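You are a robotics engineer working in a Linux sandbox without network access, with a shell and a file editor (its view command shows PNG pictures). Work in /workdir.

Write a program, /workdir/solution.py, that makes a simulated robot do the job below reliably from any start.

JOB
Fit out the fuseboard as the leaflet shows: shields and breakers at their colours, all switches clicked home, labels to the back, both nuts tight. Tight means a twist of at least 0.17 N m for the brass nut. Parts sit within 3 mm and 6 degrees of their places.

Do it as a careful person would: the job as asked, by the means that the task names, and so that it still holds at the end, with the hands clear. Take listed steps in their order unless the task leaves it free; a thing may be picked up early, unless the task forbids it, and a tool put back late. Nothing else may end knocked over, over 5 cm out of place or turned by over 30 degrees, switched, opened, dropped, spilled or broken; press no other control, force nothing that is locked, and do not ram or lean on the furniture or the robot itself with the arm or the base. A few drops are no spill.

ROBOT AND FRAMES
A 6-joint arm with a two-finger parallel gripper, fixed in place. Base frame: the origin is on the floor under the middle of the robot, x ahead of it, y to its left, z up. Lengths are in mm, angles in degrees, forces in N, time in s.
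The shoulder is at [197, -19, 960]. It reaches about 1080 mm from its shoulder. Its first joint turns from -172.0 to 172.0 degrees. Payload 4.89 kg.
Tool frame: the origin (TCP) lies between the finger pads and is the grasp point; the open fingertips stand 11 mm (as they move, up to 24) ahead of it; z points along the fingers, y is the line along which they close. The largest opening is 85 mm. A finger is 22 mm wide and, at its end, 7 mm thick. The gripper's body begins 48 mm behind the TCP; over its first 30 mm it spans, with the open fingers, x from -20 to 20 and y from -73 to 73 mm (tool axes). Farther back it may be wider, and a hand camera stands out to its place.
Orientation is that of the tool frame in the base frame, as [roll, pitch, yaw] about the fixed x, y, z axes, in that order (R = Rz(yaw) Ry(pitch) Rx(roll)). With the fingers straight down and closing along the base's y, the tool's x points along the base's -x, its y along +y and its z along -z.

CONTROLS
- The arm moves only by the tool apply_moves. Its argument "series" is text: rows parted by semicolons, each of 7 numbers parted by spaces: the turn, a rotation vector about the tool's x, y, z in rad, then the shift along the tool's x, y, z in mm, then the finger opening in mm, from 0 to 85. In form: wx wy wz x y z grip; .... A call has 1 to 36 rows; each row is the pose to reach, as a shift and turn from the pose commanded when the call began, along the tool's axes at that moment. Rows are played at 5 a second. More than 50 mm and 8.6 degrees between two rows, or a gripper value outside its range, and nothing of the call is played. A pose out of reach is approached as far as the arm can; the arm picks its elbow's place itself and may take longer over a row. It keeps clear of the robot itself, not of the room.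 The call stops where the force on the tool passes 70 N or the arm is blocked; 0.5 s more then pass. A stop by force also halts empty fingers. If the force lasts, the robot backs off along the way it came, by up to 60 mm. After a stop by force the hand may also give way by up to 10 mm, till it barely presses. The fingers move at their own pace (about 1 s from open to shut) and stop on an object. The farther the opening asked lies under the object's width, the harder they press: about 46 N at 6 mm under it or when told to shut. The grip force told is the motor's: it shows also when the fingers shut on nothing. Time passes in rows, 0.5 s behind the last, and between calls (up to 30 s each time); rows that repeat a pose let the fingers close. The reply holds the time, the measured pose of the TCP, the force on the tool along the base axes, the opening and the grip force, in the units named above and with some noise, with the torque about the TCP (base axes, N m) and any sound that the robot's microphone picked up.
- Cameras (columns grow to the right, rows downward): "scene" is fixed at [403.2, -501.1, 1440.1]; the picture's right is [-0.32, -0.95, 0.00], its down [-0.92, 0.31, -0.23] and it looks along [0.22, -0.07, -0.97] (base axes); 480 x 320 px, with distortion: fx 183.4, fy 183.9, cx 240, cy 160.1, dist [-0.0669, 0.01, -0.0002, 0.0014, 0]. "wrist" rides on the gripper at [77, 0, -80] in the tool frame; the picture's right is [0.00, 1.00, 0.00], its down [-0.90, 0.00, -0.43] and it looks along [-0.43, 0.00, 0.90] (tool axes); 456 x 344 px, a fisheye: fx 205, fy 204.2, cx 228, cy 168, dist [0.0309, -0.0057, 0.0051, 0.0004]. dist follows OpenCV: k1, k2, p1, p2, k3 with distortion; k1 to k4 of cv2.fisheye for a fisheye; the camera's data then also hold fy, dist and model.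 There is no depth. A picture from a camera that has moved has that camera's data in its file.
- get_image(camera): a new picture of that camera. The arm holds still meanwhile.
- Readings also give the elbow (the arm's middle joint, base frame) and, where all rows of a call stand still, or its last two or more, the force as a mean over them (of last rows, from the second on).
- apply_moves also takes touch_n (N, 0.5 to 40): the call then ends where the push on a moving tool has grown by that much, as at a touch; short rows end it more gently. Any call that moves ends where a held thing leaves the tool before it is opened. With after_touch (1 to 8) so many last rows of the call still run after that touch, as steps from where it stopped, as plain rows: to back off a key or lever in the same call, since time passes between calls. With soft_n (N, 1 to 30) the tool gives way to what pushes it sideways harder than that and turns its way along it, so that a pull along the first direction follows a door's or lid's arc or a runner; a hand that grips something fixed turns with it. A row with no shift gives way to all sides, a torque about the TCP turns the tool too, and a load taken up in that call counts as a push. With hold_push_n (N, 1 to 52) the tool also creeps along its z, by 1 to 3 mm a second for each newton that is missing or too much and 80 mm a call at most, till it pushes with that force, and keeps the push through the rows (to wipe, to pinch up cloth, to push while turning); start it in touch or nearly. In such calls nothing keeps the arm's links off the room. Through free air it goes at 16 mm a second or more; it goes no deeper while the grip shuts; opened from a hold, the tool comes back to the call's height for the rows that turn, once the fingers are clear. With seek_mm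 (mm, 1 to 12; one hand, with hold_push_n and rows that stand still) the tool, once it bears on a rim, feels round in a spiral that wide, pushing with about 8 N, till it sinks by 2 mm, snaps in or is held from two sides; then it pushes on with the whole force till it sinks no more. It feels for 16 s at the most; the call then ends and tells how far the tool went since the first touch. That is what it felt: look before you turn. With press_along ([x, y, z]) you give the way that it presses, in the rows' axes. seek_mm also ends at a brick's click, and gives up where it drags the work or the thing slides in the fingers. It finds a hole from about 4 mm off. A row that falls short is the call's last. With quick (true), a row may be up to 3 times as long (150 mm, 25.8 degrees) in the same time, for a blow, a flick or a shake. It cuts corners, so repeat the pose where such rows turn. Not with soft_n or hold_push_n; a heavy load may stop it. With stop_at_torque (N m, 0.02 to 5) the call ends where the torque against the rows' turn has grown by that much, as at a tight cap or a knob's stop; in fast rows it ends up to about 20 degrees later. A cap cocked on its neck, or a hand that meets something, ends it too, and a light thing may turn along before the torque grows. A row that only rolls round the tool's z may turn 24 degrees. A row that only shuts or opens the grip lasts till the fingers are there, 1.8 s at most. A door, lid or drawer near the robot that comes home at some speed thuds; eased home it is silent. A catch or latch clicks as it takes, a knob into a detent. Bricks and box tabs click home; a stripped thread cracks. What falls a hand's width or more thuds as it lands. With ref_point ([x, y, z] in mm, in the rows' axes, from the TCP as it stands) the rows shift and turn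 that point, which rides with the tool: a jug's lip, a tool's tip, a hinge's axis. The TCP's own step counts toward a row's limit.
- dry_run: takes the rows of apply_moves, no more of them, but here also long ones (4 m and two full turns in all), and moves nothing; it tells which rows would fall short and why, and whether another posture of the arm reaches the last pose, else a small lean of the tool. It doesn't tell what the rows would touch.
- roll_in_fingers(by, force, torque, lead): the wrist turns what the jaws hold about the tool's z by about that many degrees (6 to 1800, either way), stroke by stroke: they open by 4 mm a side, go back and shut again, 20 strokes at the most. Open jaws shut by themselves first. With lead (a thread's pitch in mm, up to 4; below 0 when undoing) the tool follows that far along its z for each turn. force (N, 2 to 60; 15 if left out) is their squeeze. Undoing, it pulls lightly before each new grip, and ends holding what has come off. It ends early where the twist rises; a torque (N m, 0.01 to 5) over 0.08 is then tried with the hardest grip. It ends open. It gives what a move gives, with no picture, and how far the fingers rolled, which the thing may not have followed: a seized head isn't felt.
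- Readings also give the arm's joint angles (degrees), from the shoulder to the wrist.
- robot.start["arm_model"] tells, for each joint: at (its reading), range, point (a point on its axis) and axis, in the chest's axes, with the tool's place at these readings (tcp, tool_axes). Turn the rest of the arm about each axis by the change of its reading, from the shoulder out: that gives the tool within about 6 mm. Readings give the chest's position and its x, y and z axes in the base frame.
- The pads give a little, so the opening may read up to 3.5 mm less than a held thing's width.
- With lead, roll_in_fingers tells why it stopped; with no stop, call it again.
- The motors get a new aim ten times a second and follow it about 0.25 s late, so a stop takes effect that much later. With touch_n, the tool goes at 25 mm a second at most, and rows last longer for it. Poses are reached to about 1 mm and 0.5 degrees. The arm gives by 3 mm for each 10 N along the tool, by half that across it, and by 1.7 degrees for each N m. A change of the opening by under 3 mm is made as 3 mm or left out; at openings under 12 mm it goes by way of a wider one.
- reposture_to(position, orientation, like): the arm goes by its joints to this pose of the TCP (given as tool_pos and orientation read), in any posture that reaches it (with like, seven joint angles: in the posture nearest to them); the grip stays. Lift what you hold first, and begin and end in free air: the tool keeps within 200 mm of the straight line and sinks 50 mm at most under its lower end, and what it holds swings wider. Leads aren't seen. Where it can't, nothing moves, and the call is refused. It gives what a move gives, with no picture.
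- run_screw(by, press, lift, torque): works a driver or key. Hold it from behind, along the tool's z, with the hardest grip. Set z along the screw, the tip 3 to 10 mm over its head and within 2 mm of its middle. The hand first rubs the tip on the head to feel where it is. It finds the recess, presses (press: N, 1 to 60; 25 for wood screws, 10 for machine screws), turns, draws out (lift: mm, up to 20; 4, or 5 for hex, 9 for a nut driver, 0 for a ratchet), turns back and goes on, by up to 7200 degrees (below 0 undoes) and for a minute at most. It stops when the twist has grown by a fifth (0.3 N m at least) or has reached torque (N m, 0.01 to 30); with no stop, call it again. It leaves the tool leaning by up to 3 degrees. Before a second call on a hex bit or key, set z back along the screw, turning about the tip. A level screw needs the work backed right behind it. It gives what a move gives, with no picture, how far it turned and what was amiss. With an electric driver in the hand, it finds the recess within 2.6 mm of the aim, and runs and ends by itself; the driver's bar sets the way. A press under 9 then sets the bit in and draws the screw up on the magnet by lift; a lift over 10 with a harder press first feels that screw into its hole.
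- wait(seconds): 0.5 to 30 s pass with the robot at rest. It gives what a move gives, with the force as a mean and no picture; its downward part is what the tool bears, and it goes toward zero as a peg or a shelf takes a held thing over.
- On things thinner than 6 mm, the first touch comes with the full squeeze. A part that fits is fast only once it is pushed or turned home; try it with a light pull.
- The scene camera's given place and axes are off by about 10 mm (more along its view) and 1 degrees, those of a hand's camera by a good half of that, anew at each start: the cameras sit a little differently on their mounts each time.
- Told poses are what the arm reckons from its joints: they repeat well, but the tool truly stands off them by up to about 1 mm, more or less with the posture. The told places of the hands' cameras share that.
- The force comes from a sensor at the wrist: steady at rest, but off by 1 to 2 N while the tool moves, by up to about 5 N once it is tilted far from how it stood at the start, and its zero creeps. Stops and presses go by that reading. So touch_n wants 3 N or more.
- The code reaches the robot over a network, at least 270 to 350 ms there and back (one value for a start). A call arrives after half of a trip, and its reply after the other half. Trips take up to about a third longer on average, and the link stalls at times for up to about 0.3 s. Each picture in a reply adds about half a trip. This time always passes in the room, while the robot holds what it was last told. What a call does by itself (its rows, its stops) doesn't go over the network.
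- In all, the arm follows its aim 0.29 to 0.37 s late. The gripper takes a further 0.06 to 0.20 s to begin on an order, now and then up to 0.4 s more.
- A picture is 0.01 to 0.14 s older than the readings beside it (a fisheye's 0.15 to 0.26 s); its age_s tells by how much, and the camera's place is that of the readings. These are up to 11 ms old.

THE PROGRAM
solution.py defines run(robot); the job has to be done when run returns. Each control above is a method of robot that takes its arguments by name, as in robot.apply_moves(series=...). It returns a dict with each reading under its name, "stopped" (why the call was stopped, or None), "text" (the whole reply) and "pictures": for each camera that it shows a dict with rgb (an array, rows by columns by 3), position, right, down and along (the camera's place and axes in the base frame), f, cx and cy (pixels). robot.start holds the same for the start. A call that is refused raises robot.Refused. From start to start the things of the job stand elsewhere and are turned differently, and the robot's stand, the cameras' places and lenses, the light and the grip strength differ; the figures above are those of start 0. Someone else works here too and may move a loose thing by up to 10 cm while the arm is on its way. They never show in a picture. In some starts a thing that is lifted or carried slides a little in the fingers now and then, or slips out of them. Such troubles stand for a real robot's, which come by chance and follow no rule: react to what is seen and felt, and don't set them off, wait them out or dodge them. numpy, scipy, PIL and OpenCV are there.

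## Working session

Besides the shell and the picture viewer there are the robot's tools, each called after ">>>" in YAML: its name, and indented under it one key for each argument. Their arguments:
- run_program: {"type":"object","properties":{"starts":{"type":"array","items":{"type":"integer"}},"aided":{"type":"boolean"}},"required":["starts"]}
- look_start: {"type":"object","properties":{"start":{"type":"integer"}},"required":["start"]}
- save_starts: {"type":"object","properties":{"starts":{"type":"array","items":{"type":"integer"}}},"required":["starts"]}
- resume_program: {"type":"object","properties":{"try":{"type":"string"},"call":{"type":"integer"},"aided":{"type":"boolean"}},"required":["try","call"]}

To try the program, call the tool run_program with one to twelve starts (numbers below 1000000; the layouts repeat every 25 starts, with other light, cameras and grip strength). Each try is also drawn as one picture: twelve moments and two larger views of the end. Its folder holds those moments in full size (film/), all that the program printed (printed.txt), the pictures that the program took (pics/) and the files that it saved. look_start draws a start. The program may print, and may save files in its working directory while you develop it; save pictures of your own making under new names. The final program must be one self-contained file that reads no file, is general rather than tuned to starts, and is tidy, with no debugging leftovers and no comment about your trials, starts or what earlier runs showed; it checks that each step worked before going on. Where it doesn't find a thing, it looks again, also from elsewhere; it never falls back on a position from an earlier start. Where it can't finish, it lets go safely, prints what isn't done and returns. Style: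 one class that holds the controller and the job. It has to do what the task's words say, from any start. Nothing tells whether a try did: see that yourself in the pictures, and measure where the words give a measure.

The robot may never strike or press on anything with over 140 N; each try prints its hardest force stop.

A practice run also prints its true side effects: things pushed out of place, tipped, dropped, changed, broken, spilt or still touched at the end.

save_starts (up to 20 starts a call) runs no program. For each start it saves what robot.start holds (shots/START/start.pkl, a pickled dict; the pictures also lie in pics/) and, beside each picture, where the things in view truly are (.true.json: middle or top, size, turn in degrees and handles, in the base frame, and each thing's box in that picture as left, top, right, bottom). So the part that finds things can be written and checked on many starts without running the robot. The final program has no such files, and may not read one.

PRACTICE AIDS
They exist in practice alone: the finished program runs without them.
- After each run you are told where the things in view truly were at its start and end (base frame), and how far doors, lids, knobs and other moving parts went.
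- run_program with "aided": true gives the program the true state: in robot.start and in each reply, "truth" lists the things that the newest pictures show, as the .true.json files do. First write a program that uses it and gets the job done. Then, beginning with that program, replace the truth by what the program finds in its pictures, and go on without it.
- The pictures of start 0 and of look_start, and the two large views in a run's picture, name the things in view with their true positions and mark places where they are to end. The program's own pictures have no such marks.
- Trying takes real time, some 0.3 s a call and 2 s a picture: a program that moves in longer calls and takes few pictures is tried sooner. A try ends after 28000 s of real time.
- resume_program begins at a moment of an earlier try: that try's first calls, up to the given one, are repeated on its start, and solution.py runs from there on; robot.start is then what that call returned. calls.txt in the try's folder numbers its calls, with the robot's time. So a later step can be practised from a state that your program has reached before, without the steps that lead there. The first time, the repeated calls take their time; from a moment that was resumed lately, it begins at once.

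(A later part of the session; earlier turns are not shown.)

View /tmp/z.png

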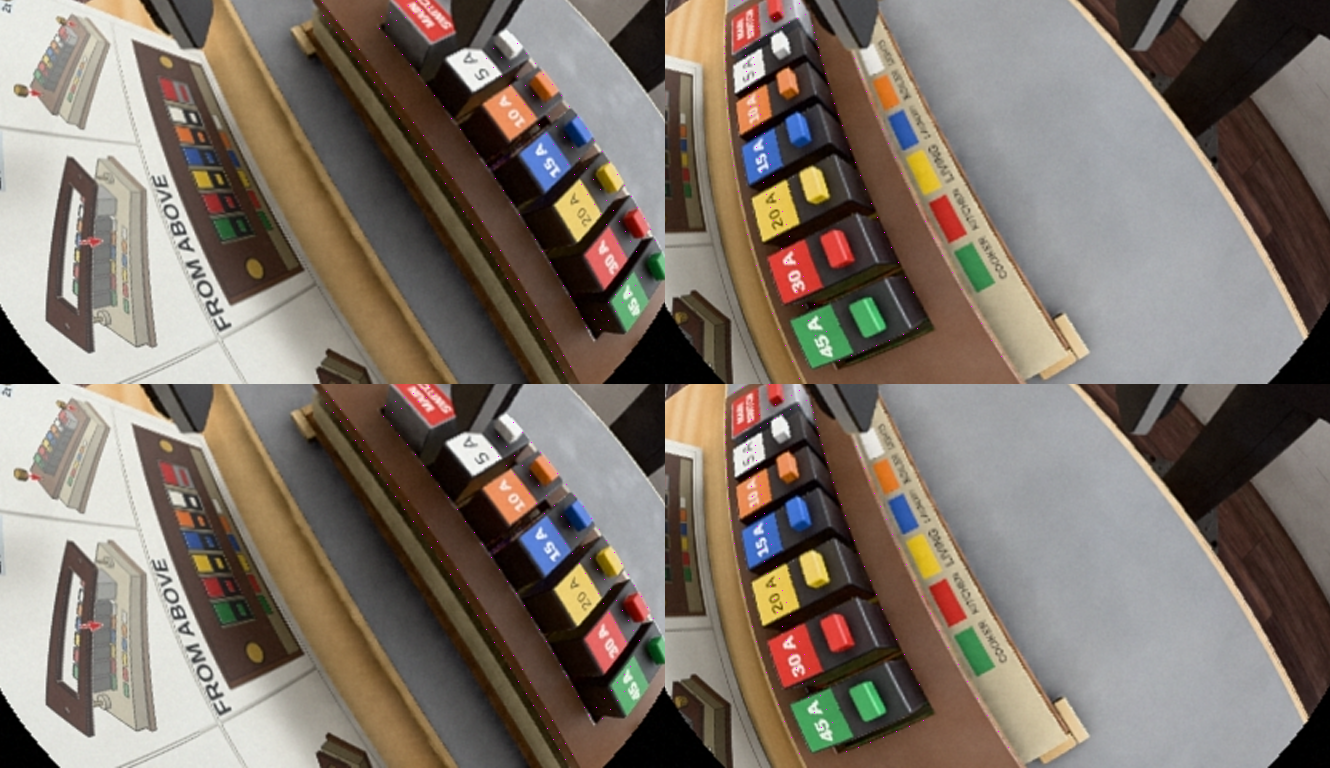

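```bash
cd /workdir/dev && wc -l p*_*.py && cat p1_geometry.py p2_shapes.py
```

```text
   181 p1_geometry.py
   210 p2_shapes.py
   206 p3_vision.py
   397 p4_search.py
   370 p5_planning.py
   643 p6_job.py
  2007 total
"""Fit out the fuseboard: shields, breakers, main switch, cover frame and two brass nuts.

The hand camera is calibrated on the board, and every part is found by fitting its shape to several
pictures. A planner picks grasps that are clear of the surroundings, and stands a toppled part up
or lays it down anew where it cannot go to its place in one go. Each step is checked by eye or feel.

Lengths are in mm. Poses are 4 x 4 matrices in the robot's base frame. The board frame has its
origin on the mat under the middle of the row of pockets, x to the right and y to the back.
"""
import itertools
from functools import partial
from types import SimpleNamespace as Record

import cv2
import numpy as np
from numpy.linalg import inv, norm
from scipy.ndimage import gaussian_filter1d
from scipy.optimize import least_squares, linear_sum_assignment
from scipy.spatial.transform import Rotation

# ------------------------------------------------------------------------------------------ poses

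EYE = np.eye(3)
UP = EYE[2]
FINGERS_DOWN = np.diag([1.0, -1.0, -1.0])


def pose(rotation=EYE, position=(0, 0, 0)):
    """The pose, or the stack of poses, with this rotation and position."""
    rotation, position = np.asarray(rotation, float), np.asarray(position, float)
    out = np.zeros(np.broadcast_shapes(rotation.shape[:-2], position.shape[:-1]) + (4, 4))
    out[..., :3, :3], out[..., :3, 3], out[..., 3, 3] = rotation, position, 1
    return out


def shift(x, y, z):
    return pose(EYE, (x, y, z))


def turn(axis, degrees):
    return Rotation.from_euler(axis, degrees, degrees=True).as_matrix()


def twist(step):
    """The pose for a shift (first three numbers) and a rotation vector in degrees (last three)."""
    step = np.asarray(step, float)
    return pose(Rotation.from_rotvec(step[..., 3:], degrees=True).as_matrix(), step[..., :3])


def untwist(T):
    return np.concatenate([T[..., :3, 3], Rotation.from_matrix(T[..., :3, :3]).as_rotvec(degrees=True)], -1)


def apply(T, points):
    """Points moved by a pose; a stack of poses gives a stack of point sets."""
    points = np.asarray(points, T.dtype)
    if T.ndim == 2:
        return points @ T[:3, :3].T + T[:3, 3]
    return points @ np.swapaxes(T[..., :3, :3], -1, -2) + T[..., None, :3, 3]


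def moved(T, by):
    """The pose shifted along the base axes."""
    return pose(EYE, by) @ T


def apart(A, B):
    """Distance and angle between two poses."""
    step = untwist(inv(A) @ B)
    return norm(step[..., :3], axis=-1), norm(step[..., 3:], axis=-1)


def line(A, B, mm=40.0, degrees=7.5):
    """Poses from A (left out) straight to B, in steps no longer than given."""
    step = untwist(inv(A) @ B)
    count = int(np.ceil(max(1, norm(step[:3]) / mm, norm(step[3:]) / degrees)))
    return list(A @ twist(np.arange(1, count + 1)[:, None] / count * step))


def lean(direction):
    """Angle of a unit vector from the vertical."""
    return np.degrees(np.arccos(np.clip(direction[..., 2], -1, 1)))


def heading_of(direction):
    return np.degrees(np.arctan2(direction[..., 1], direction[..., 0]))


def level(T):
    """The pose stood upright, with the heading of its x axis kept."""
    return pose(turn('z', heading_of(T[:3, 0])), T[:3, 3])


def dot(a, b):
    return (a * b).sum(-1)


# -------------------------------------------------------------------------------------------- arm

ARM_ROOT = np.array([60.0, 0.0, 960.0])
UPPER_ARM, FOREARM, WRIST_ASIDE, WRIST_AHEAD, HAND_LENGTH = 425.0, 392.0, 134.0, 100.0, 242.0
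JOINT_LOW = np.array([-165, -60, 14, -30, 32, -168])
JOINT_HIGH = np.array([60, 100, 155, 222, 136, 168])


def arm_axes(first):
    """The directions ahead of and to the left of the arm for angles (rad) of its first joint."""
    c, s = np.cos(first), np.sin(first)
    return np.stack([c, s, 0 * c], -1), np.stack([-s, c, 0 * c], -1)


def joints_for(T):
    """The six joint angles, elbow up, for tool poses; NaN where one is out of reach."""
    x, z = T[..., :3, 0], T[..., :3, 2]
    wrist = T[..., :3, 3] - HAND_LENGTH * z - ARM_ROOT
    with np.errstate(invalid='ignore', divide='ignore'):
        q1 = np.arctan2(wrist[..., 1], wrist[..., 0]) - np.arcsin(WRIST_ASIDE / norm(wrist[..., :2], axis=-1))
        ahead, left = arm_axes(q1)
        link = np.cross(z, left)
        link /= norm(link, axis=-1, keepdims=True)
        end = wrist - WRIST_AHEAD * link
        r, h = dot(end, ahead), end[..., 2]
        q3 = np.arccos((r * r + h * h - UPPER_ARM ** 2 - FOREARM ** 2) / (2 * UPPER_ARM * FOREARM))
        q2 = np.arctan2(r, h) - np.arctan2(FOREARM * np.sin(q3), UPPER_ARM + FOREARM * np.cos(q3))
        q4 = q2 + q3 + np.arctan2(link[..., 2], dot(link, ahead))
        q5 = np.arccos(dot(z, left))
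        q6 = np.arctan2(dot(np.cross(x, link), z), -dot(link, x))
    return np.degrees(np.stack([q1, q2, q3, q4, q5, q6], -1))


def arm_chain(joints):
    """The tool pose for joint angles, and points along the forearm and the wrist."""
    q1, q2, q3, q4, q5, q6 = np.moveaxis(np.radians(joints)[..., None], -2, 0)
    ahead, left = arm_axes(q1[..., 0])
    elbow = ARM_ROOT + UPPER_ARM * (np.sin(q2) * ahead + np.cos(q2) * UP)
    end = elbow + FOREARM * (np.sin(q2 + q3) * ahead + np.cos(q2 + q3) * UP)
    link = np.cos(q4 - q2 - q3) * ahead + np.sin(q4 - q2 - q3) * UP
    wrist = end + WRIST_ASIDE * left + WRIST_AHEAD * link
    z = np.cos(q5) * left + np.sin(q5) * np.cross(left, link)
    x = -np.cos(q6) * link - np.sin(q6) * np.cross(z, link)
    points = [(elbow + end) / 2, end - 15 * left, end + 60 * left, end + WRIST_ASIDE * left - 20 * link,
              end + WRIST_ASIDE * left + 40 * link, wrist - 20 * z, wrist + 30 * z]
    return pose(np.stack([x, np.cross(z, x), z], -1), wrist + HAND_LENGTH * z), np.stack(points, -2)


# The half sizes of upright boxes round those points. The forearm needs most room under its end.
LINK_SIZES = np.array([(60, 60, 60), (70, 70, 105)] + [(48, 48, 52)] * 5)


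def swing_limit(joints):
    """The lowest angle of the first joint at which the arm is clear of its own stand."""
    return -108 - 0.5 * np.maximum(joints[..., 1] - 32, 0)


def allowed(joints):
    """Whether the arm is inside its limits."""
    with np.errstate(invalid='ignore'):
        return (joints[..., 0] > swing_limit(joints)) & ((joints > JOINT_LOW) & (joints < JOINT_HIGH)).all(-1)


def joint_line(a, b):
    """Tool poses, each within a row's limits of the one before, as the joints go from a to b."""
    path = arm_chain(a + np.linspace(0, 1, 21)[:, None] * (b - a))[0]
    mm, degrees = apart(path[:-1], path[1:])
    count = int(np.ceil(20 * max(mm.max() / 42, degrees.max() / 7.8, 0.01)))
    return arm_chain(a + np.arange(1, count + 1)[:, None] / count * (b - a))[0]


def fingertip(gap):
    """How far the fingertips stand ahead of the TCP at this opening."""
    return np.sqrt(57.5 ** 2 - (gap / 2 - 5.5) ** 2) - 33


CAMERA_MOUNT = pose(turn('y', -25.53) @ turn('z', 90), (76.3, -1.0, -80.2))


def camera_at(position, heading, tilt=0.0):
    """The tool pose that puts the camera at a place. It stands off the tool towards the heading;
    tilt raises its view on the fingers' side."""
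    rotation = turn('z', heading) @ FINGERS_DOWN @ turn('y', -tilt)
    return pose(rotation, np.asarray(position) - rotation @ CAMERA_MOUNT[:3, 3])


# ----------------------------------------------------------------------------------------- shapes

COLOURS = ('green', 'red', 'yellow', 'blue', 'orange', 'white')
MATERIALS = COLOURS + ('dark', 'brass', 'grey', 'brown', 'label')
POCKETS = -98.0 + 30 * np.arange(6)
MAIN_POCKET, STUD, SWATCH_ROW = 93.0, 148.0, -56.3
BOARD_TOP, POCKET_FLOOR, BOSS_TOP, STUD_TOP, TABLE = 40.0, 35.0, 49.3, 72.7, -12.0
RACKS, RACK_TOP = ((286.0, -143.5), (286.0, -23.5)), 26.0
HOLDER, HOLDER_TOP = (-325.0, 31.0), 18.0
CORNERS = np.array(list(itertools.product((-1, 1), repeat=3)))


def box(x, y, z):
    """Centre and half size of a box given by its ranges; one number is a range about zero."""
    low, high = np.array([(-r, r) if np.isscalar(r) else r for r in (x, y, z)], float).T
    return np.r_[(low + high) / 2, (high - low) / 2]


def around(middle, half):
    return middle - half, middle + half


def edge(a, b, facing, also_facing, spacing, rounded=False):
    """Samples of an edge: place, direction, the normals on its two sides, whether it only shows
    as the outline of a round surface, and the length that a sample stands for."""
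    count = int(np.ceil(norm(b - a) / spacing))
    places = a + (0.05 + 0.9 * (np.arange(count)[:, None] + 0.5) / count) * (b - a)
    return np.c_[places, np.tile(np.r_[(b - a) / norm(b - a), facing, also_facing, rounded, norm(b - a) / count], (count, 1))]


def box_edges(solid, spacing, footed=True):
    found = []
    for k, s, t in itertools.product(range(3), (-1, 1), (-1, 1)):
        one, other, along = s * EYE[k - 1], t * EYE[k - 2], solid[3:] * EYE[k]
        if footed or one[2] + other[2] >= 0 and min(one[2], other[2]) >= 0:
            middle = solid[:3] + solid[3:] * (one + other)
            found.append(edge(middle - along, middle + along, one, other, spacing))
    return np.vstack(found)


def frame_edges(x, y, z, spacing):
    """The four sides of a level rectangle that faces up."""
    flat = box(x, y, (z, z))
    corners = flat[:3] + flat[3:] * np.array([(-1, -1, 0), (1, -1, 0), (1, 1, 0), (-1, 1, 0)])
    return np.vstack([edge(corners[k - 1], corners[k], UP, UP, spacing) for k in range(4)])


def spokes(count, offset=0.0):
    angle = (np.arange(count) + offset) * 2 * np.pi / count
    return np.c_[np.cos(angle), np.sin(angle), 0 * angle]


def ring_edges(centre, radius, count, facing=UP, walled=True):
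    out, face = spokes(count), np.tile(facing, (count, 1))
    return np.c_[centre + radius * out, np.cross(UP, out), face, out if walled else face,
                 np.tile((0, 2 * np.pi * radius / count), (count, 1))]


def tube_edges(x, radius, low, high, spacing):
    return np.vstack([edge(radius * out + (x, 0, low), radius * out + (x, 0, high), before, after, spacing, True)
                      for out, before, after in zip(spokes(36), spokes(36, -0.5), spokes(36, 0.5))])


def inside(points, solid, margin=0.0):
    return (abs(points - solid[:3]) <= solid[3:] + margin).all(-1)


def box_skin(solid, material, spacing):
    """Samples of a box's faces: place, normal, area and material."""
    found = []
    for k, side in itertools.product(range(3), (-1, 1)):
        counts = np.where(np.arange(3) == k, 1, np.ceil(2 * solid[3:] / spacing)).astype(int)
        grid = (np.indices(counts).reshape(3, -1).T + 0.5) / counts * 2 - 1 + side * EYE[k]
        area = 4 * solid[3:].prod() / solid[3 + k] / len(grid)
        rest = np.r_[side * EYE[k], area, MATERIALS.index(material)]
        found.append(np.c_[solid[:3] + grid * solid[3:], np.tile(rest, (len(grid), 1))])
    return np.vstack(found)


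def shape_of(kind, pieces, marks=(), paints=(), **more):
    """A shape made of boxes, each given with its material and the spacing of its samples."""
    boxes = np.array([solid for solid, _, _ in pieces])
    skin = np.vstack([box_skin(*piece) for piece in pieces])
    edges = np.vstack([box_edges(solid, min(spacing, 8)) for solid, _, spacing in pieces] + list(marks))
    for solid in boxes:
        skin = skin[~inside(skin[:, :3] + 0.1 * skin[:, 3:6], solid)]
        edges = edges[~inside(edges[:, :3] + 0.1 * (edges[:, 6:9] + edges[:, 9:12]), solid, 0.01)]
    for region, material in paints:
        skin[inside(skin[:, :3], region), 7] = MATERIALS.index(material)
    return Record(kind=kind, boxes=boxes, skin=skin, edges=edges, material=pieces[0][1], **more)


STANDING = [EYE]
ON_SIDE = [turn('y', 90), turn('y', -90)]
ON_END = [turn('x', 90), turn('x', -90)]
UPSIDE_DOWN = [turn('y', 180)]
PROPPED = [turn(axis, degrees) for axis in 'xy' for degrees in (-135, -45, 45, 135)]


def shield_shape(index):
    slots = [frame_edges(5.5 - index / 2, around(y, 1.7), 7, 6) for y in (-16, 16)]
    return shape_of('shield', [(box(13, 29, 7), COLOURS[index], 6)], slots, turns=180,
                    stances=STANDING + ON_SIDE[:1] + [turn('y', 45), turn('y', -45)])


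def switch_shape(kind, body, material, toggle, blades, label_from, colour, weight):
    """A breaker or the main switch: a body with a toggle and a label on top and two blades below."""
    width, top = body[3], body[2] + body[5]
    pieces = [(body, material, 7), (toggle, colour, 5)]
    pieces += [(box(blades[0], around(y, 1.4), (blades[1], body[2] - body[5])), 'brass', 5) for y in (-16, 16)]
    label = edge(np.array([-width, label_from, top]), np.array([width, label_from, top]), UP, UP, 6)
    shape = shape_of(kind, pieces, [label], [(box(width, (label_from, 26), around(top, 0.1)), colour)],
                     stances=STANDING + ON_SIDE + ON_END + UPSIDE_DOWN + PROPPED, turns=360)
    shape.skin[shape.skin[:, 7] != MATERIALS.index(material), 6] *= weight
    return shape


def nut_shape():
    def band(radius, z, count, area, facing=None, material='brass'):
        normals = spokes(count) if facing is None else np.tile(facing, (count, 1))
        return np.c_[radius * spokes(count) + z * UP, normals, np.tile((area, MATERIALS.index(material)), (count, 1))]

    skin = [band(12.3, z, 16, 26) for z in (-3.5, 2, 7.5)] + [band(8, -8.5, 10, 22), band(1.5, -10.5, 3, 30, -UP, 'dark')]
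    skin += [band(radius, 10.5, count, 19, UP) for radius, count in ((2.5, 3), (6.5, 8), (10.3, 14))]
    skin += [band(6, -10.5, 8, 20, -UP), band(10.3, -6.2, 14, 19, -UP)]
    edges = [ring_edges(10.3 * UP, 12.3, 20), ring_edges(-6.2 * UP, 12.3, 20, -UP), tube_edges(0, 12.3, -5, 9, 4),
             ring_edges(-10.5 * UP, 8, 14, -UP), tube_edges(0, 8, -10, -7, 4)]
    return Record(kind='nut', boxes=np.array([box(12.3, 12.3, (-6.2, 10.5)), box(8, 8, (-10.5, -6.2))]),
                  skin=np.vstack(skin), edges=np.vstack(edges), material='brass', turns=180)


def cover_shape():
    bars = [box(165, (28.7, 49), 6), box(165, (-49, -28.7), 6), box((115, 165), 28.7, 6), box((-165, -115), 28.7, 6)]
    shape = shape_of('cover', [(bar, 'brown', 14) for bar in bars], stances=STANDING, turns=180)
    holes = [ring_edges((x, 0, 6), 4, 8, walled=False) for x in (-STUD, STUD)]
    window = box_edges(box(115, 28.7, 6), 9)
    window[:, [6, 7, 9, 10]] *= -1
    shape.edges = np.vstack([box_edges(box(165, 49, 6), 10), window[window[:, 5] == 0]] + holes)
    return shape


def board_shape():
    body = box(165.2, (-73.6, 50.4), (0, BOARD_TOP))
    edges = [frame_edges(165.2, (-73.6, 50.4), BOARD_TOP, 10),
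             frame_edges(around(MAIN_POCKET, 19.6), 26.3, BOARD_TOP, 9)]
    for index, x in enumerate(POCKETS):
        edges += [frame_edges(around(x, 13.5), 29.4, BOARD_TOP, 10),
                  frame_edges(around(x, 12.6), around(SWATCH_ROW, 5.6), BOARD_TOP, 6.5)]
        edges += [frame_edges(around(x, 5.5 - index / 2), around(y, 1.6), POCKET_FLOOR, 6) for y in (-16, 16)]
    edges += [frame_edges(around(MAIN_POCKET, 7.5), around(y, 1.6), POCKET_FLOOR, 6) for y in (-16, 16)]
    boxes = [box(165.2, (-73.6, 50.4), (0, POCKET_FLOOR)), box(165.2, (-73.6, -29.6), (0, BOARD_TOP)),
             box(165.2, (29.6, 50.4), (0, BOARD_TOP))]
    for x in (-STUD, STUD):
        edges += [ring_edges((x, 0, BOSS_TOP), 11, 12), tube_edges(x, 3, BOSS_TOP + 2, STUD_TOP - 2, 4)]
        boxes += [box(around(x, 3), 3, (BOSS_TOP, STUD_TOP)), box(around(x, 11), 11, (BOARD_TOP, BOSS_TOP)),
                  box(around(0.94 * x, 26), 30, (0, BOARD_TOP))]
    return Record(kind='board', boxes=np.array(boxes), edges=np.vstack(edges), body=body)


def tray_shape():
    """The mat that everything stands on, with the two racks and the main switch's holder."""
    stands = [box(around(x, 78.2), around(y, 30), (0, RACK_TOP)) for x, y in RACKS]
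    stands.append(box(around(HOLDER[0], 27.2), around(HOLDER[1], 32.5), (0, HOLDER_TOP)))
    edges = [box_edges(stand, 9, footed=False) for stand in stands] + [frame_edges(374.8, (-237.6, 100), 0, 12)]
    edges += [frame_edges(around(x + dx, 7.4), around(y, 20.8), RACK_TOP, 9) for x, y in RACKS for dx in (-60, 0, 60)]
    stops = [box(around(x, 18), around(y, 18), (0, 14)) for x in (-162, 162) for y in (-70, 47)]
    return Record(kind='tray', boxes=np.array([box(380, (-243, 105), (TABLE, 0))] + stands + stops),
                  edges=np.vstack(edges))


SHIELDS = [shield_shape(index) for index in range(6)]
BREAKER = switch_shape('breaker', box(12, 26, (-9.8, 25.5)), 'dark', box(7, (-17.3, -9.3), (25.5, 33.5)),
                       (4, -33.3), 1.7, 'label', 2.0)
MAIN = switch_shape('main', box(18.7, 26, (-22, 28)), 'grey', box(14, (-16.3, -9.2), (28, 36)), (7, -36), 2.2,
                    'red', 3.0)
NUT, COVER, BOARD, TRAY = nut_shape(), cover_shape(), board_shape(), tray_shape()
FIXED = np.vstack([BOARD.boxes, TRAY.boxes])


def finger_boxes(gap, widest=None):
    """Boxes round the two fingers in the tool frame, for one opening or for a range of them."""
    widest = widest or gap
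    near, far, tip, base = gap / 2, widest / 2, fingertip(gap), fingertip(widest)
    one = np.array([box(11, (near, far + 7.5), (base - 38, tip)), box(8, (near, far + 13.5), (base - 38, tip - 7)),
                    box(14, (near, far + 32), (base - 57, tip - 38)), box(20, (near, far + 42), (-60, tip - 54))])
    return np.vstack([one, one * (1, -1, 1, 1, 1, 1)])


PALM = np.array([box(20, 73, (-78, -48)), box(38, 70, (-100, -78)), box(40, 42, (-160, -100)),
                 box(48, 48, (-300, -160))])
CAMERA_CASE = np.array([box((58, 100), 24, (-120, -70)), box((35, 85), 18, (-135, -95))])


def placed(T, boxes):
    """Boxes at a pose, each as a row of its centre, half size and three axes."""
    centres = apply(T, boxes[..., :3])
    axes = np.broadcast_to(np.swapaxes(T[..., None, :3, :3], -1, -2), centres.shape + (3,))
    return np.concatenate([centres, np.broadcast_to(boxes[..., 3:], centres.shape),
                           axes.reshape(centres.shape[:-1] + (9,))], -1)


def blocks_of(things):
    return np.vstack([np.zeros((0, 15))] + [placed(thing.pose, thing.shape.boxes) for thing in things])


def corners_of(blocks):
    axes = blocks[..., 6:].reshape(blocks.shape[:-1] + (3, 3))
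    return blocks[..., None, :3] + (CORNERS * blocks[..., None, 3:6]) @ axes
```

```bash
cd /workdir/dev && cat p6_job.py | head -420
```

```text
# -------------------------------------------------------------------------------------------- job

CALIBRATION_VIEWS = (((-70, -70, 260), -90, 0), ((0, -190, 210), -90, 30), ((60, -40, 240), 0, 0), ((170, -40, 200), 0, 25),
                     ((70, -70, 260), -90, 0), ((-60, -40, 240), 180, 0), ((-170, -40, 200), 180, 25))
OVER_BOARD = ((-110, -50), (0, -70), (110, -50))
OVER_TRAY = ((-210, -20), (-340, 0), (-440, -60), (-330, -130), (-440, -200), (-310, -250), (-200, -150), (-130, -250),
             (0, -200), (130, -260), (260, -270), (390, -250), (380, -130), (250, -150), (320, -50), (180, -70))
SEARCH_POINTS = np.array([(x, y, z) for x in range(-520, 400, 8) for y in range(-256, 230, 8) for z in (5, 20, 35, 50, 70, 100)
                          if (y < 140 or x < -200) and (z < 60 or abs(x) < 170 and abs(y) < 70)])
SHIELD_SEAT, BREAKER_SEAT, MAIN_SEAT, COVER_SEAT, NUT_SEAT, COVER_RELEASE = 42.0, 59.3, 57.0, 55.3, 71.8, 87.8
# How far above its seat a part stands when it begins to go in.
ENTRY = {'shield': 5.0, 'breaker': 23.5, 'main': 14.0, 'cover': 12.0, 'nut': 11.4}
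NUT_TORQUE, ATTEMPTS, SURVEYS, SEEN = 0.25, 26, 4, 0.48


class Trouble(Exception):
    """A step went wrong; the job can go on after a new look."""


def places_to_fill():
    """The leaflet's steps in order, each with the poses in the board frame at which its part is home."""
    def place(name, shape, x, z, headings, label=None):
        return Record(name=name, shape=shape, homes=pose(turn('z', np.c_[headings]), (x, 0, z)), label=label, part=None)

    return ([place(f'{COLOURS[k]} shield', SHIELDS[k], x, SHIELD_SEAT, [0, 180]) for k, x in enumerate(POCKETS)]
            + [place(f'{COLOURS[k]} breaker', BREAKER, x, BREAKER_SEAT, [0], k) for k, x in enumerate(POCKETS)]
            + [place('main switch', MAIN, MAIN_POCKET, MAIN_SEAT, [0]), place('cover frame', COVER, 0, COVER_SEAT, [0, 180])]
            + [place(f'{side} nut', NUT, x, NUT_SEAT, np.arange(0, 360, 15)) for side, x in (('left', -STUD), ('right', STUD))])


def likely_poses(shape):
    """Groups of poses, in the board frame, to try before a search by colour."""
    if shape is COVER:
        propped = [turn('y', tilt) for tilt in (-27, -18, -9, 9, 18, 27)] + [turn('x', tilt) for tilt in (-50, -25, 25, 50)]
        attitudes = [pose(R, (z + abs(R[2]) @ (165, 49, 6)) * UP) for R in propped for z in (0, BOARD_TOP)]
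        attitudes = np.array(attitudes + [shift(0, 0, z) for z in (6, 52, 92)])
        spots = pose(turn('z', np.arange(0, 180, 9)[:, None])[:, None],
                     [(x, y, 0) for x in range(-150, 151, 25) for y in range(-241, 60, 20)])
        return [(spots.reshape(-1, 1, 4, 4) @ attitudes).reshape(-1, 4, 4)]
    return [slot @ pose(turn('z', np.arange(0, 360, 15)[:, None, None].repeat(5, 1).reshape(-1, 1)),
                        np.tile(np.vstack([np.zeros(3), 10 * spokes(4)]), (24, 1))) for slot in slots_for(shape)]


class FuseboardJob:
    """Drives the robot, keeps track of the parts and fits them one by one."""

    def __init__(self, robot):
        self.robot = robot
        self.clicks = 0
        self.note(robot.start)
        self.aim, self.grip = self.tool, 85.0
        self.correction, self.board, self.grey = pose(), None, None
        self.places, self.loose, self.held = places_to_fill(), [], None
        self.lost_at, self.surveys, self.audit_due = None, 0, False

    # ------------------------------------------------------------------------------------- moving

    def note(self, reply):
        self.tool = pose(turn('xyz', reply['orientation']), reply['tool_pos'])
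        self.gap, self.force = reply['finger_gap'], np.array(reply.get('mean force', reply['contact_force']))
        self.clicks += any(row.startswith('heard') and ('snap' in row or 'click' in row) for row in reply['text'].split('\n'))
        return reply['stopped'] or ('out of reach' if 'out of reach' in reply['text'] else None)

    def play(self, poses, **options):
        """Move through tool poses. Tells why the robot stopped short, if it did."""
        rows = [row for a, b in zip([self.aim] + list(poses), poses) for row in line(a, b, 45, 8.2)]
        for first in range(0, len(rows), 36):
            steps = untwist(inv(self.aim) @ np.array(rows[first:first + 36]))
            series = '; '.join(' '.join(f'{v:.5f}' for v in (*np.radians(step[3:]), *step[:3], self.grip)) for step in steps)
            stopped = self.note(self.robot.apply_moves(series=series, **options))
            self.aim = self.tool if stopped else rows[first:first + 36][-1]
            if stopped and self.held and 'left the tool' in stopped:
                self.lose_hold()
            if stopped:
                return stopped
        return None

    def glide(self, poses):
        """Move through free air, where the measured pose also keeps the commanded one true."""
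        stopped = self.play(list(poses) + [poses[-1]])
        if stopped:
            raise Trouble(stopped)
        mm, degrees = apart(self.aim, self.tool)
        self.aim = self.aim @ twist((1 if mm > 2.5 or degrees > 1.5 else 0.3) * untwist(inv(self.aim) @ self.tool))

    def feel(self, goal, force, slow=0.0):
        """Move straight to a pose, the last stretch slowly, until a touch. Tells whether there was one."""
        start, way = self.aim, goal[:3, 3] - self.aim[:3, 3]
        direction = way / (norm(way) + 1e-9)
        brake = moved(goal, -min(slow, norm(way)) * direction)
        stopped = self.play(line(start, brake, 5, 2) + line(brake, goal, 1.5) + [goal], touch_n=force)
        if stopped and 'blocked' in stopped:
            raise Trouble(stopped)
        if stopped and "row's line" in stopped:
            self.aim = moved(goal, dot(self.tool[:3, 3] - goal[:3, 3], direction) * direction)
        return bool(stopped)

    def seek(self, force, width):
        """Press down and feel round for the hole."""
        down = [float(v) for v in -self.aim[2, :3]]
        self.play([self.aim] * 3, hold_push_n=force, seek_mm=width, press_along=down)
        self.aim = self.tool

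        self.grip = min(opening, 85.0)
        self.play([self.aim])

    def travel(self, goal):
        """Go to a pose, high enough to pass over everything."""
        boxes = np.vstack([finger_boxes(min(self.grip, self.gap), max(self.grip, self.gap)), HAND_BODY])
        if self.held:
            corners = corners_of(placed(inv(self.held.hold), self.held.part.shape.boxes)).reshape(-1, 3)
            boxes = np.vstack([boxes, box(*zip(corners.min(0), corners.max(0)))])
        obstacles = self.obstacles(self.held and self.held.part)
        track = track_for(self.aim, goal, boxes, obstacles)
        if track is None:
            raise Trouble('no clear way for the arm')
        if self.held:
            track = kept_low(track, self.aim, goal, boxes, np.vstack([obstacles, placed(self.board, LOW_THINGS)]))
        self.glide([track[0], *track[::2], track[-1], goal])

    def swing(self, goal):
        """Go to a pose high over the bench by the joints' straight way."""
        self.glide(joint_line(joints_for(self.aim), joints_for(within_reach(goal))))

    # ------------------------------------------------------------------------------------- seeing

    def look(self):
        view = view_of(self.robot.get_image(camera='wrist')['pictures']['wrist'], self.correction,
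                       self.gap + (4 if self.held else 0))
        if self.board is not None:
            self.grey = prepare(view, self.board, self.grey).grey
        return view

    def find_board(self):
        """Look round for the board and calibrate the camera on it. Gives two views over it."""
        first = np.clip(heading_of(self.tool[:3, 3] - ARM_ROOT), -80, 45)
        for bearing in (first, -60, -85, -30, 0, 35, -70, -45):
            seen = []
            for side in (0, 70):
                self.swing(pose(turn('z', bearing), ARM_ROOT) @ camera_at((440, side, 220), 180, 15))
                seen.append(spot_board(self.look()))
                if seen[-1] is None:
                    break
            if seen[-1] is None or apart(*seen)[0] > 40:
                continue
            views = []
            for place in CALIBRATION_VIEWS:
                self.swing(level(seen[0]) @ camera_at(*place))
                views.append(self.look())
            sightings = [(view, spot_board(view)) for view in views]
            sightings = [(view, T) for view, T in sightings if T is not None and apart(T, seen[0])[0] < 70]
            if len(sightings) < 3:
                continue
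            board, correction = rough_calibration(sightings)
            for view in views:
                view.camera = view.told @ correction
            board, correction, share = calibrate(views, board, correction, (5, 4, 3, 2, 2, 2))
            if share > 0.75:
                self.board, self.correction = board, correction
                self.grey = prepare(views[0], board, None).grey
                return [views[0], prepare(views[4], board, self.grey)]
        raise Trouble('the board is not to be seen')

    def refit_board(self, views):
        """The tray lies loose on the bench: keep the board's pose up to date."""
        board, share = fit_edges(views, self.board, BOARD, blocks_of(self.things()), (4, 3, 2, 1.5, 1.5),
                                 (1, 1, 0.01, 0.002, 0.002, 0.3))
        if share > 0.45:
            for place in self.places:
                if place.part:
                    place.part.pose = board @ inv(self.board) @ place.part.pose
            self.board = board

    def things(self, *left_out):
        fitted = [place.part for place in self.places if place.part]
        return [thing for thing in self.loose + fitted if not any(thing is other for other in left_out)]

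    def obstacles(self, *left_out):
        return np.vstack([furniture(self.board), blocks_of(self.things(*left_out))])

    def survey(self, spots, height=220):
        """Views from above some spots of the tray."""
        views, self.grip = [], 85.0
        for x, y in spots:
            self.travel(within_reach(self.board @ camera_at((x, y, height), -90)))
            views.append(self.look())
        return views

    def track(self, part, views):
        """Bring a part's pose up to date. Tells whether the views show it."""
        found = follow(views, self.board, part.shape, self.things(part), part.pose)
        if found.quality > SEEN:
            facing = dot(found.pose[:3, 2], part.pose[:3, 2])
            part.grooved &= abs(facing) > 0.7
            part.pose = turned_over(found.pose, part.shape) if part.grooved and facing < 0 else found.pose
            if part.shape is BREAKER:
                part.label = 0.3 * part.label + label_of(views, part, self.things(part))
        return found.quality > SEEN

    def check_face(self, part, views, limit):
        """Turn the pose of a shield or a nut over if the views show its underside where its top was thought
        to be, or the reverse. Glare can hide a shield's grooves, so a plain face counts only until they
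        have been seen. Tells whether the pose was turned."""
        seen = faces_seen(views, part, self.things(part))
        part.grooved |= part.shape is not NUT and any(marks > limit for _, marks in seen)
        wrong = sum(side * (marks - limit) for side, marks in seen if marks > limit or not part.grooved) > 0
        if wrong:
            part.pose = turned_over(part.pose, part.shape)
        return wrong

    def forget(self, part):
        self.loose, self.lost_at = [thing for thing in self.loose if thing is not part], part.pose[:3, 3]

    def take_stock(self, views, points):
        """Check on the loose parts that the views cover, and search them for those that are missing."""
        for part in list(self.loose):
            near = [view for view in nearest_views(views, part.pose[:3, 3], 4) if apart(view.camera, part.pose)[0] < 300]
            if len(near) > 1 and not self.track(part, near):
                self.forget(part)
        for shape in (COVER, BREAKER, MAIN, *SHIELDS, NUT):
            missing = sum(place.shape is shape for place in self.places) - sum(thing.shape is shape for thing in self.things())
            likely = [self.board @ poses for poses in likely_poses(shape)] if missing else []
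            for part in search(views, self.board, shape, self.things(), points, likely, missing):
                part.failed, part.doubted, part.fast, part.grooved, part.moves = [], None, False, False, 0
                part.label = label_of(views, part, self.things()) if shape is BREAKER else None
                self.loose.append(part)

    def hunt(self):
        """Look for missing parts where one was last seen, or else all over the tray from new spots.
        A missing cover may be propped up, so the hand then keeps higher."""
        points, lost_at, self.lost_at = apply(self.board, SEARCH_POINTS), self.lost_at, None
        if lost_at is not None:
            middle = np.clip(apply(inv(self.board), lost_at)[:2], (-400, -170), (320, 60))
            spots, points = middle + (0, -45) + 85 * spokes(5)[:, :2], points[norm((points - lost_at)[:, :2], axis=1) < 230]
        else:
            self.surveys += 1
            spots = OVER_BOARD + OVER_TRAY + 35 * spokes(5)[2 * self.surveys % 5, :2]
        self.take_stock(self.survey(spots, 220 if any(thing.shape is COVER for thing in self.things()) else 290), points)
        self.lost_at = None

    def part_for(self, place):
        """The loose part that is meant for a place, if it is known."""
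        home = self.board @ place.homes[0]
        parts = sorted((part for part in self.loose if part.shape is place.shape), key=lambda part: apart(home, part.pose)[0])
        if place.label is None or not parts:
            return parts[0] if parts else None
        labels = [other.label for other in self.places if other.label is not None and not other.part]
        shares = np.array([part.label[labels] / (part.label.sum() + 0.5) for part in parts])
        return next((parts[row] for row, column in zip(*linear_sum_assignment(shares, maximize=True))
                     if labels[column] == place.label), None)

    def inspect(self, part):
        """Look at a part and its neighbours closely, from two sides."""
        views, self.grip = [], 85.0
        sides = [(25, -110), (25, 110)] if part.shape is COVER else [(12, -55), (-12, 55)]
        for vantage in vantages(self.board, part.pose[:3, 3], self.aim, self.obstacles(), sides):
            self.travel(vantage)
            views.append(self.look())
        if not views or not self.track(part, views):
            self.forget(part)
            raise Trouble(f'a {part.shape.kind} is not where it was')
        if part.shape.kind in ('shield', 'nut'):
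            self.check_face(part, views, 1.0)
        for other in self.loose:
            if other is not part and apart(other.pose, part.pose)[0] < 90 and not self.track(other, views):
                self.forget(other)
        return views

    def board_in_sight(self):
        """Whether no loose or missing part can be hiding the fitted ones."""
        corners = apply(inv(self.board), corners_of(blocks_of(self.loose)).reshape(-1, 3))
        return len(self.things()) == len(self.places) and not inside(corners, box(165, 45, (30, 200))).any()

    def audit(self):
        """Look over the fitted parts, and take up again any that does not show in its place."""
        self.audit_due = False
        views = self.survey(OVER_BOARD)
        self.refit_board(views)
        for place, above in itertools.zip_longest(self.places, self.places[6:12]):
            part = place.part
            if not part or above and above.part:
                continue
            if self.track(part, views) and self.at_home(part, place):
                part.pose = self.home_near(part.pose, place)
            else:
                place.part = None
                self.loose.append(part)

    def home_near(self, T, place):
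        homes = self.board @ place.homes
        return homes[apart(homes, T)[1].argmin()]

    def offset(self, part, place):
        """How far a part is from its nearest home: sideways, upwards and by its turn."""
        step = untwist(inv(self.home_near(part.pose, place)) @ part.pose)
        return norm(step[:2]), step[2], lean(part.pose[:3, 2]) if part.shape is NUT else norm(step[3:])

    def at_home(self, part, place):
        sideways, height, degrees = self.offset(part, place)
        return sideways < 2.8 and abs(height) < 2.8 and degrees < (12 if part.shape is NUT else 5.5)

    def engaged(self, part, place):
        """Whether a switch or nut is on its way home already, and only wants pressing or turning."""
        sideways, height, degrees = self.offset(part, place)
        return part.shape.kind in ('breaker', 'main', 'nut') and sideways < 3.5 and -4 < height < 9 and degrees < 14

    # ----------------------------------------------------------------------------------- handling

    def move_aside(self, other, part, place, least):
        """A move that takes another part away from a part and its place; or None."""
        shunned = (part.pose[:3, 3], apply(self.board, place.homes[0, :3, 3]))
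        return plan_aside(other, shunned, self.board, blocks_of(self.things(other)), least)

    def next_move(self, part, place):
        """The next move towards getting a part to its place, which may be to clear another out of the way; or None."""
        homes = self.board @ shift(0, 0, COVER_RELEASE - COVER_SEAT if part.shape is COVER else 0) @ place.homes
        nearness = [min(apart(part.pose, other.pose)[0], apart(homes[0], other.pose)[0]) for other in self.loose]
        neighbours = [self.loose[k] for k in np.argsort(nearness)
                      if self.loose[k] is not part and nearness[k] < 100 + part.shape.boxes[0, 3]]
        for least in (1.2, 0.0, -1.5)[min(part.moves // 3, 2):]:
            move = plan(part, homes, self.board, blocks_of(self.things(part)), least)
            for other in neighbours:
                move = move or (plan(part, homes, self.board, blocks_of(self.things(part, other)), least)
                                and self.move_aside(other, part, place, least))
            if move:
                return move
        crowding = [other for other in neighbours if room_of(blocks_of([other])[None], blocks_of([part]), 40.0) < 40]
        return next(filter(None, (self.move_aside(other, part, place, 0.0) for other in crowding)), None)

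    def straighten(self, part, views):
        """Take a part that offers no proper grasp across its corners, and lay it down anew."""
        move = skew_grasp(part, self.obstacles(part))
        if move is None:
            self.forget(part)
            raise Trouble(f'no grasp for a {part.shape.kind}')
        self.pick(move, views)
        move.width = self.gap
        self.lift(50)
        self.set_down()

    def pick(self, move, views):
        """Close the fingers on a part, after a last look that it is still there."""
        part, self.grip = move.part, move.opening
        self.travel(backed_off(part.pose @ move.hold))
        views = views + [self.look()]
        last = follow(views[-1:], self.board, part.shape, self.things(part), part.pose)
        now, then = (project(views[-1], apply(T, part.shape.boxes[0, :3])) for T in (last.pose, part.pose))
        confirmed = part.doubted is not None and apart(part.doubted, part.pose)[0] < 2.5
        if not confirmed and (last.quality < SEEN - 0.1 or norm(now - then) > 4):
            part.doubted = part.pose
            raise Trouble(f'a {part.shape.kind} seems to have moved')
        part.pose = settle(views, self.board, part, self.things(part))
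        grasp = part.pose @ move.hold
        self.glide([backed_off(grasp, STANDOFF - 10)])
        self.feel(grasp, 5, 4)
        if apart(self.tool, grasp)[0] < 4:
            self.set_grip(0)
            if move.narrowest < self.gap < move.width + 3:
                self.held = move
                return
        part.failed.append(grasp)
        self.let_go(move.opening)
        raise Trouble(f'the grasp on a {part.shape.kind} failed')

    def lift(self, height):
        """Raise the held part, or let go of it if it is caught on something."""
        move, grasp = self.held, self.aim
        caught = self.feel(moved(grasp, height * UP), 18)
        self.still_held()
        if caught:
            move.part.failed.append(grasp)
            self.let_go(move.opening)
            raise Trouble(f'a {move.part.shape.kind} is caught')
        move.part.failed, move.part.fast = [], False

    def let_go(self, opening):
        """Open the fingers and draw the hand back."""
        self.set_grip(opening)
        self.held = None
        self.glide([backed_off(self.aim, 15), backed_off(self.aim, 50)])

    def lose_hold(self):
        move, self.held, self.audit_due = self.held, None, True
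        move.part.pose = self.tool @ inv(move.hold)
        self.forget(move.part)
        raise Trouble(f'a {move.part.shape.kind} slipped out of the fingers')

    def still_held(self):
        move = self.held
        move.part.pose = self.tool @ inv(move.hold)
        if self.gap < min(move.width - 11, 0.6 * move.width):
            self.lose_hold()

    def bring_over(self, move, height):
        """Carry the held part over its rest, see how it sits in the fingers, and line it up."""
        part = move.part
        for _ in range(3):
            self.travel(moved(move.rest, height * UP) @ move.hold)
            self.still_held()
            view = self.look()
            found = follow_in_hand(view, self.board, part.shape, self.things(part), view.tool @ inv(move.hold))
            if found.quality < SEEN - 0.18:
                raise Trouble(f'a {part.shape.kind} sits badly in the fingers')
            mm, degrees = apart(view.tool @ inv(move.hold), found.pose)
            part.pose = found.pose
            if part.shape.kind == 'shield' and self.check_face(part, [view], 1.5):
                move.rest = turned_over(move.rest, part.shape)
            move.hold = inv(part.pose) @ view.tool
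            if move.seats and move.rest[2, 2] < 0:
                raise Trouble('a shield is upside down')
            if move.seats:
                rest = inv(self.board) @ move.rest
                self.refit_board([view])
                move.rest = self.board @ rest
            if mm < 4 and degrees < 5:
                break
        if hand_room((move.rest @ move.hold)[None], move.boxes, self.obstacles(part))[0] < -2.5:
```

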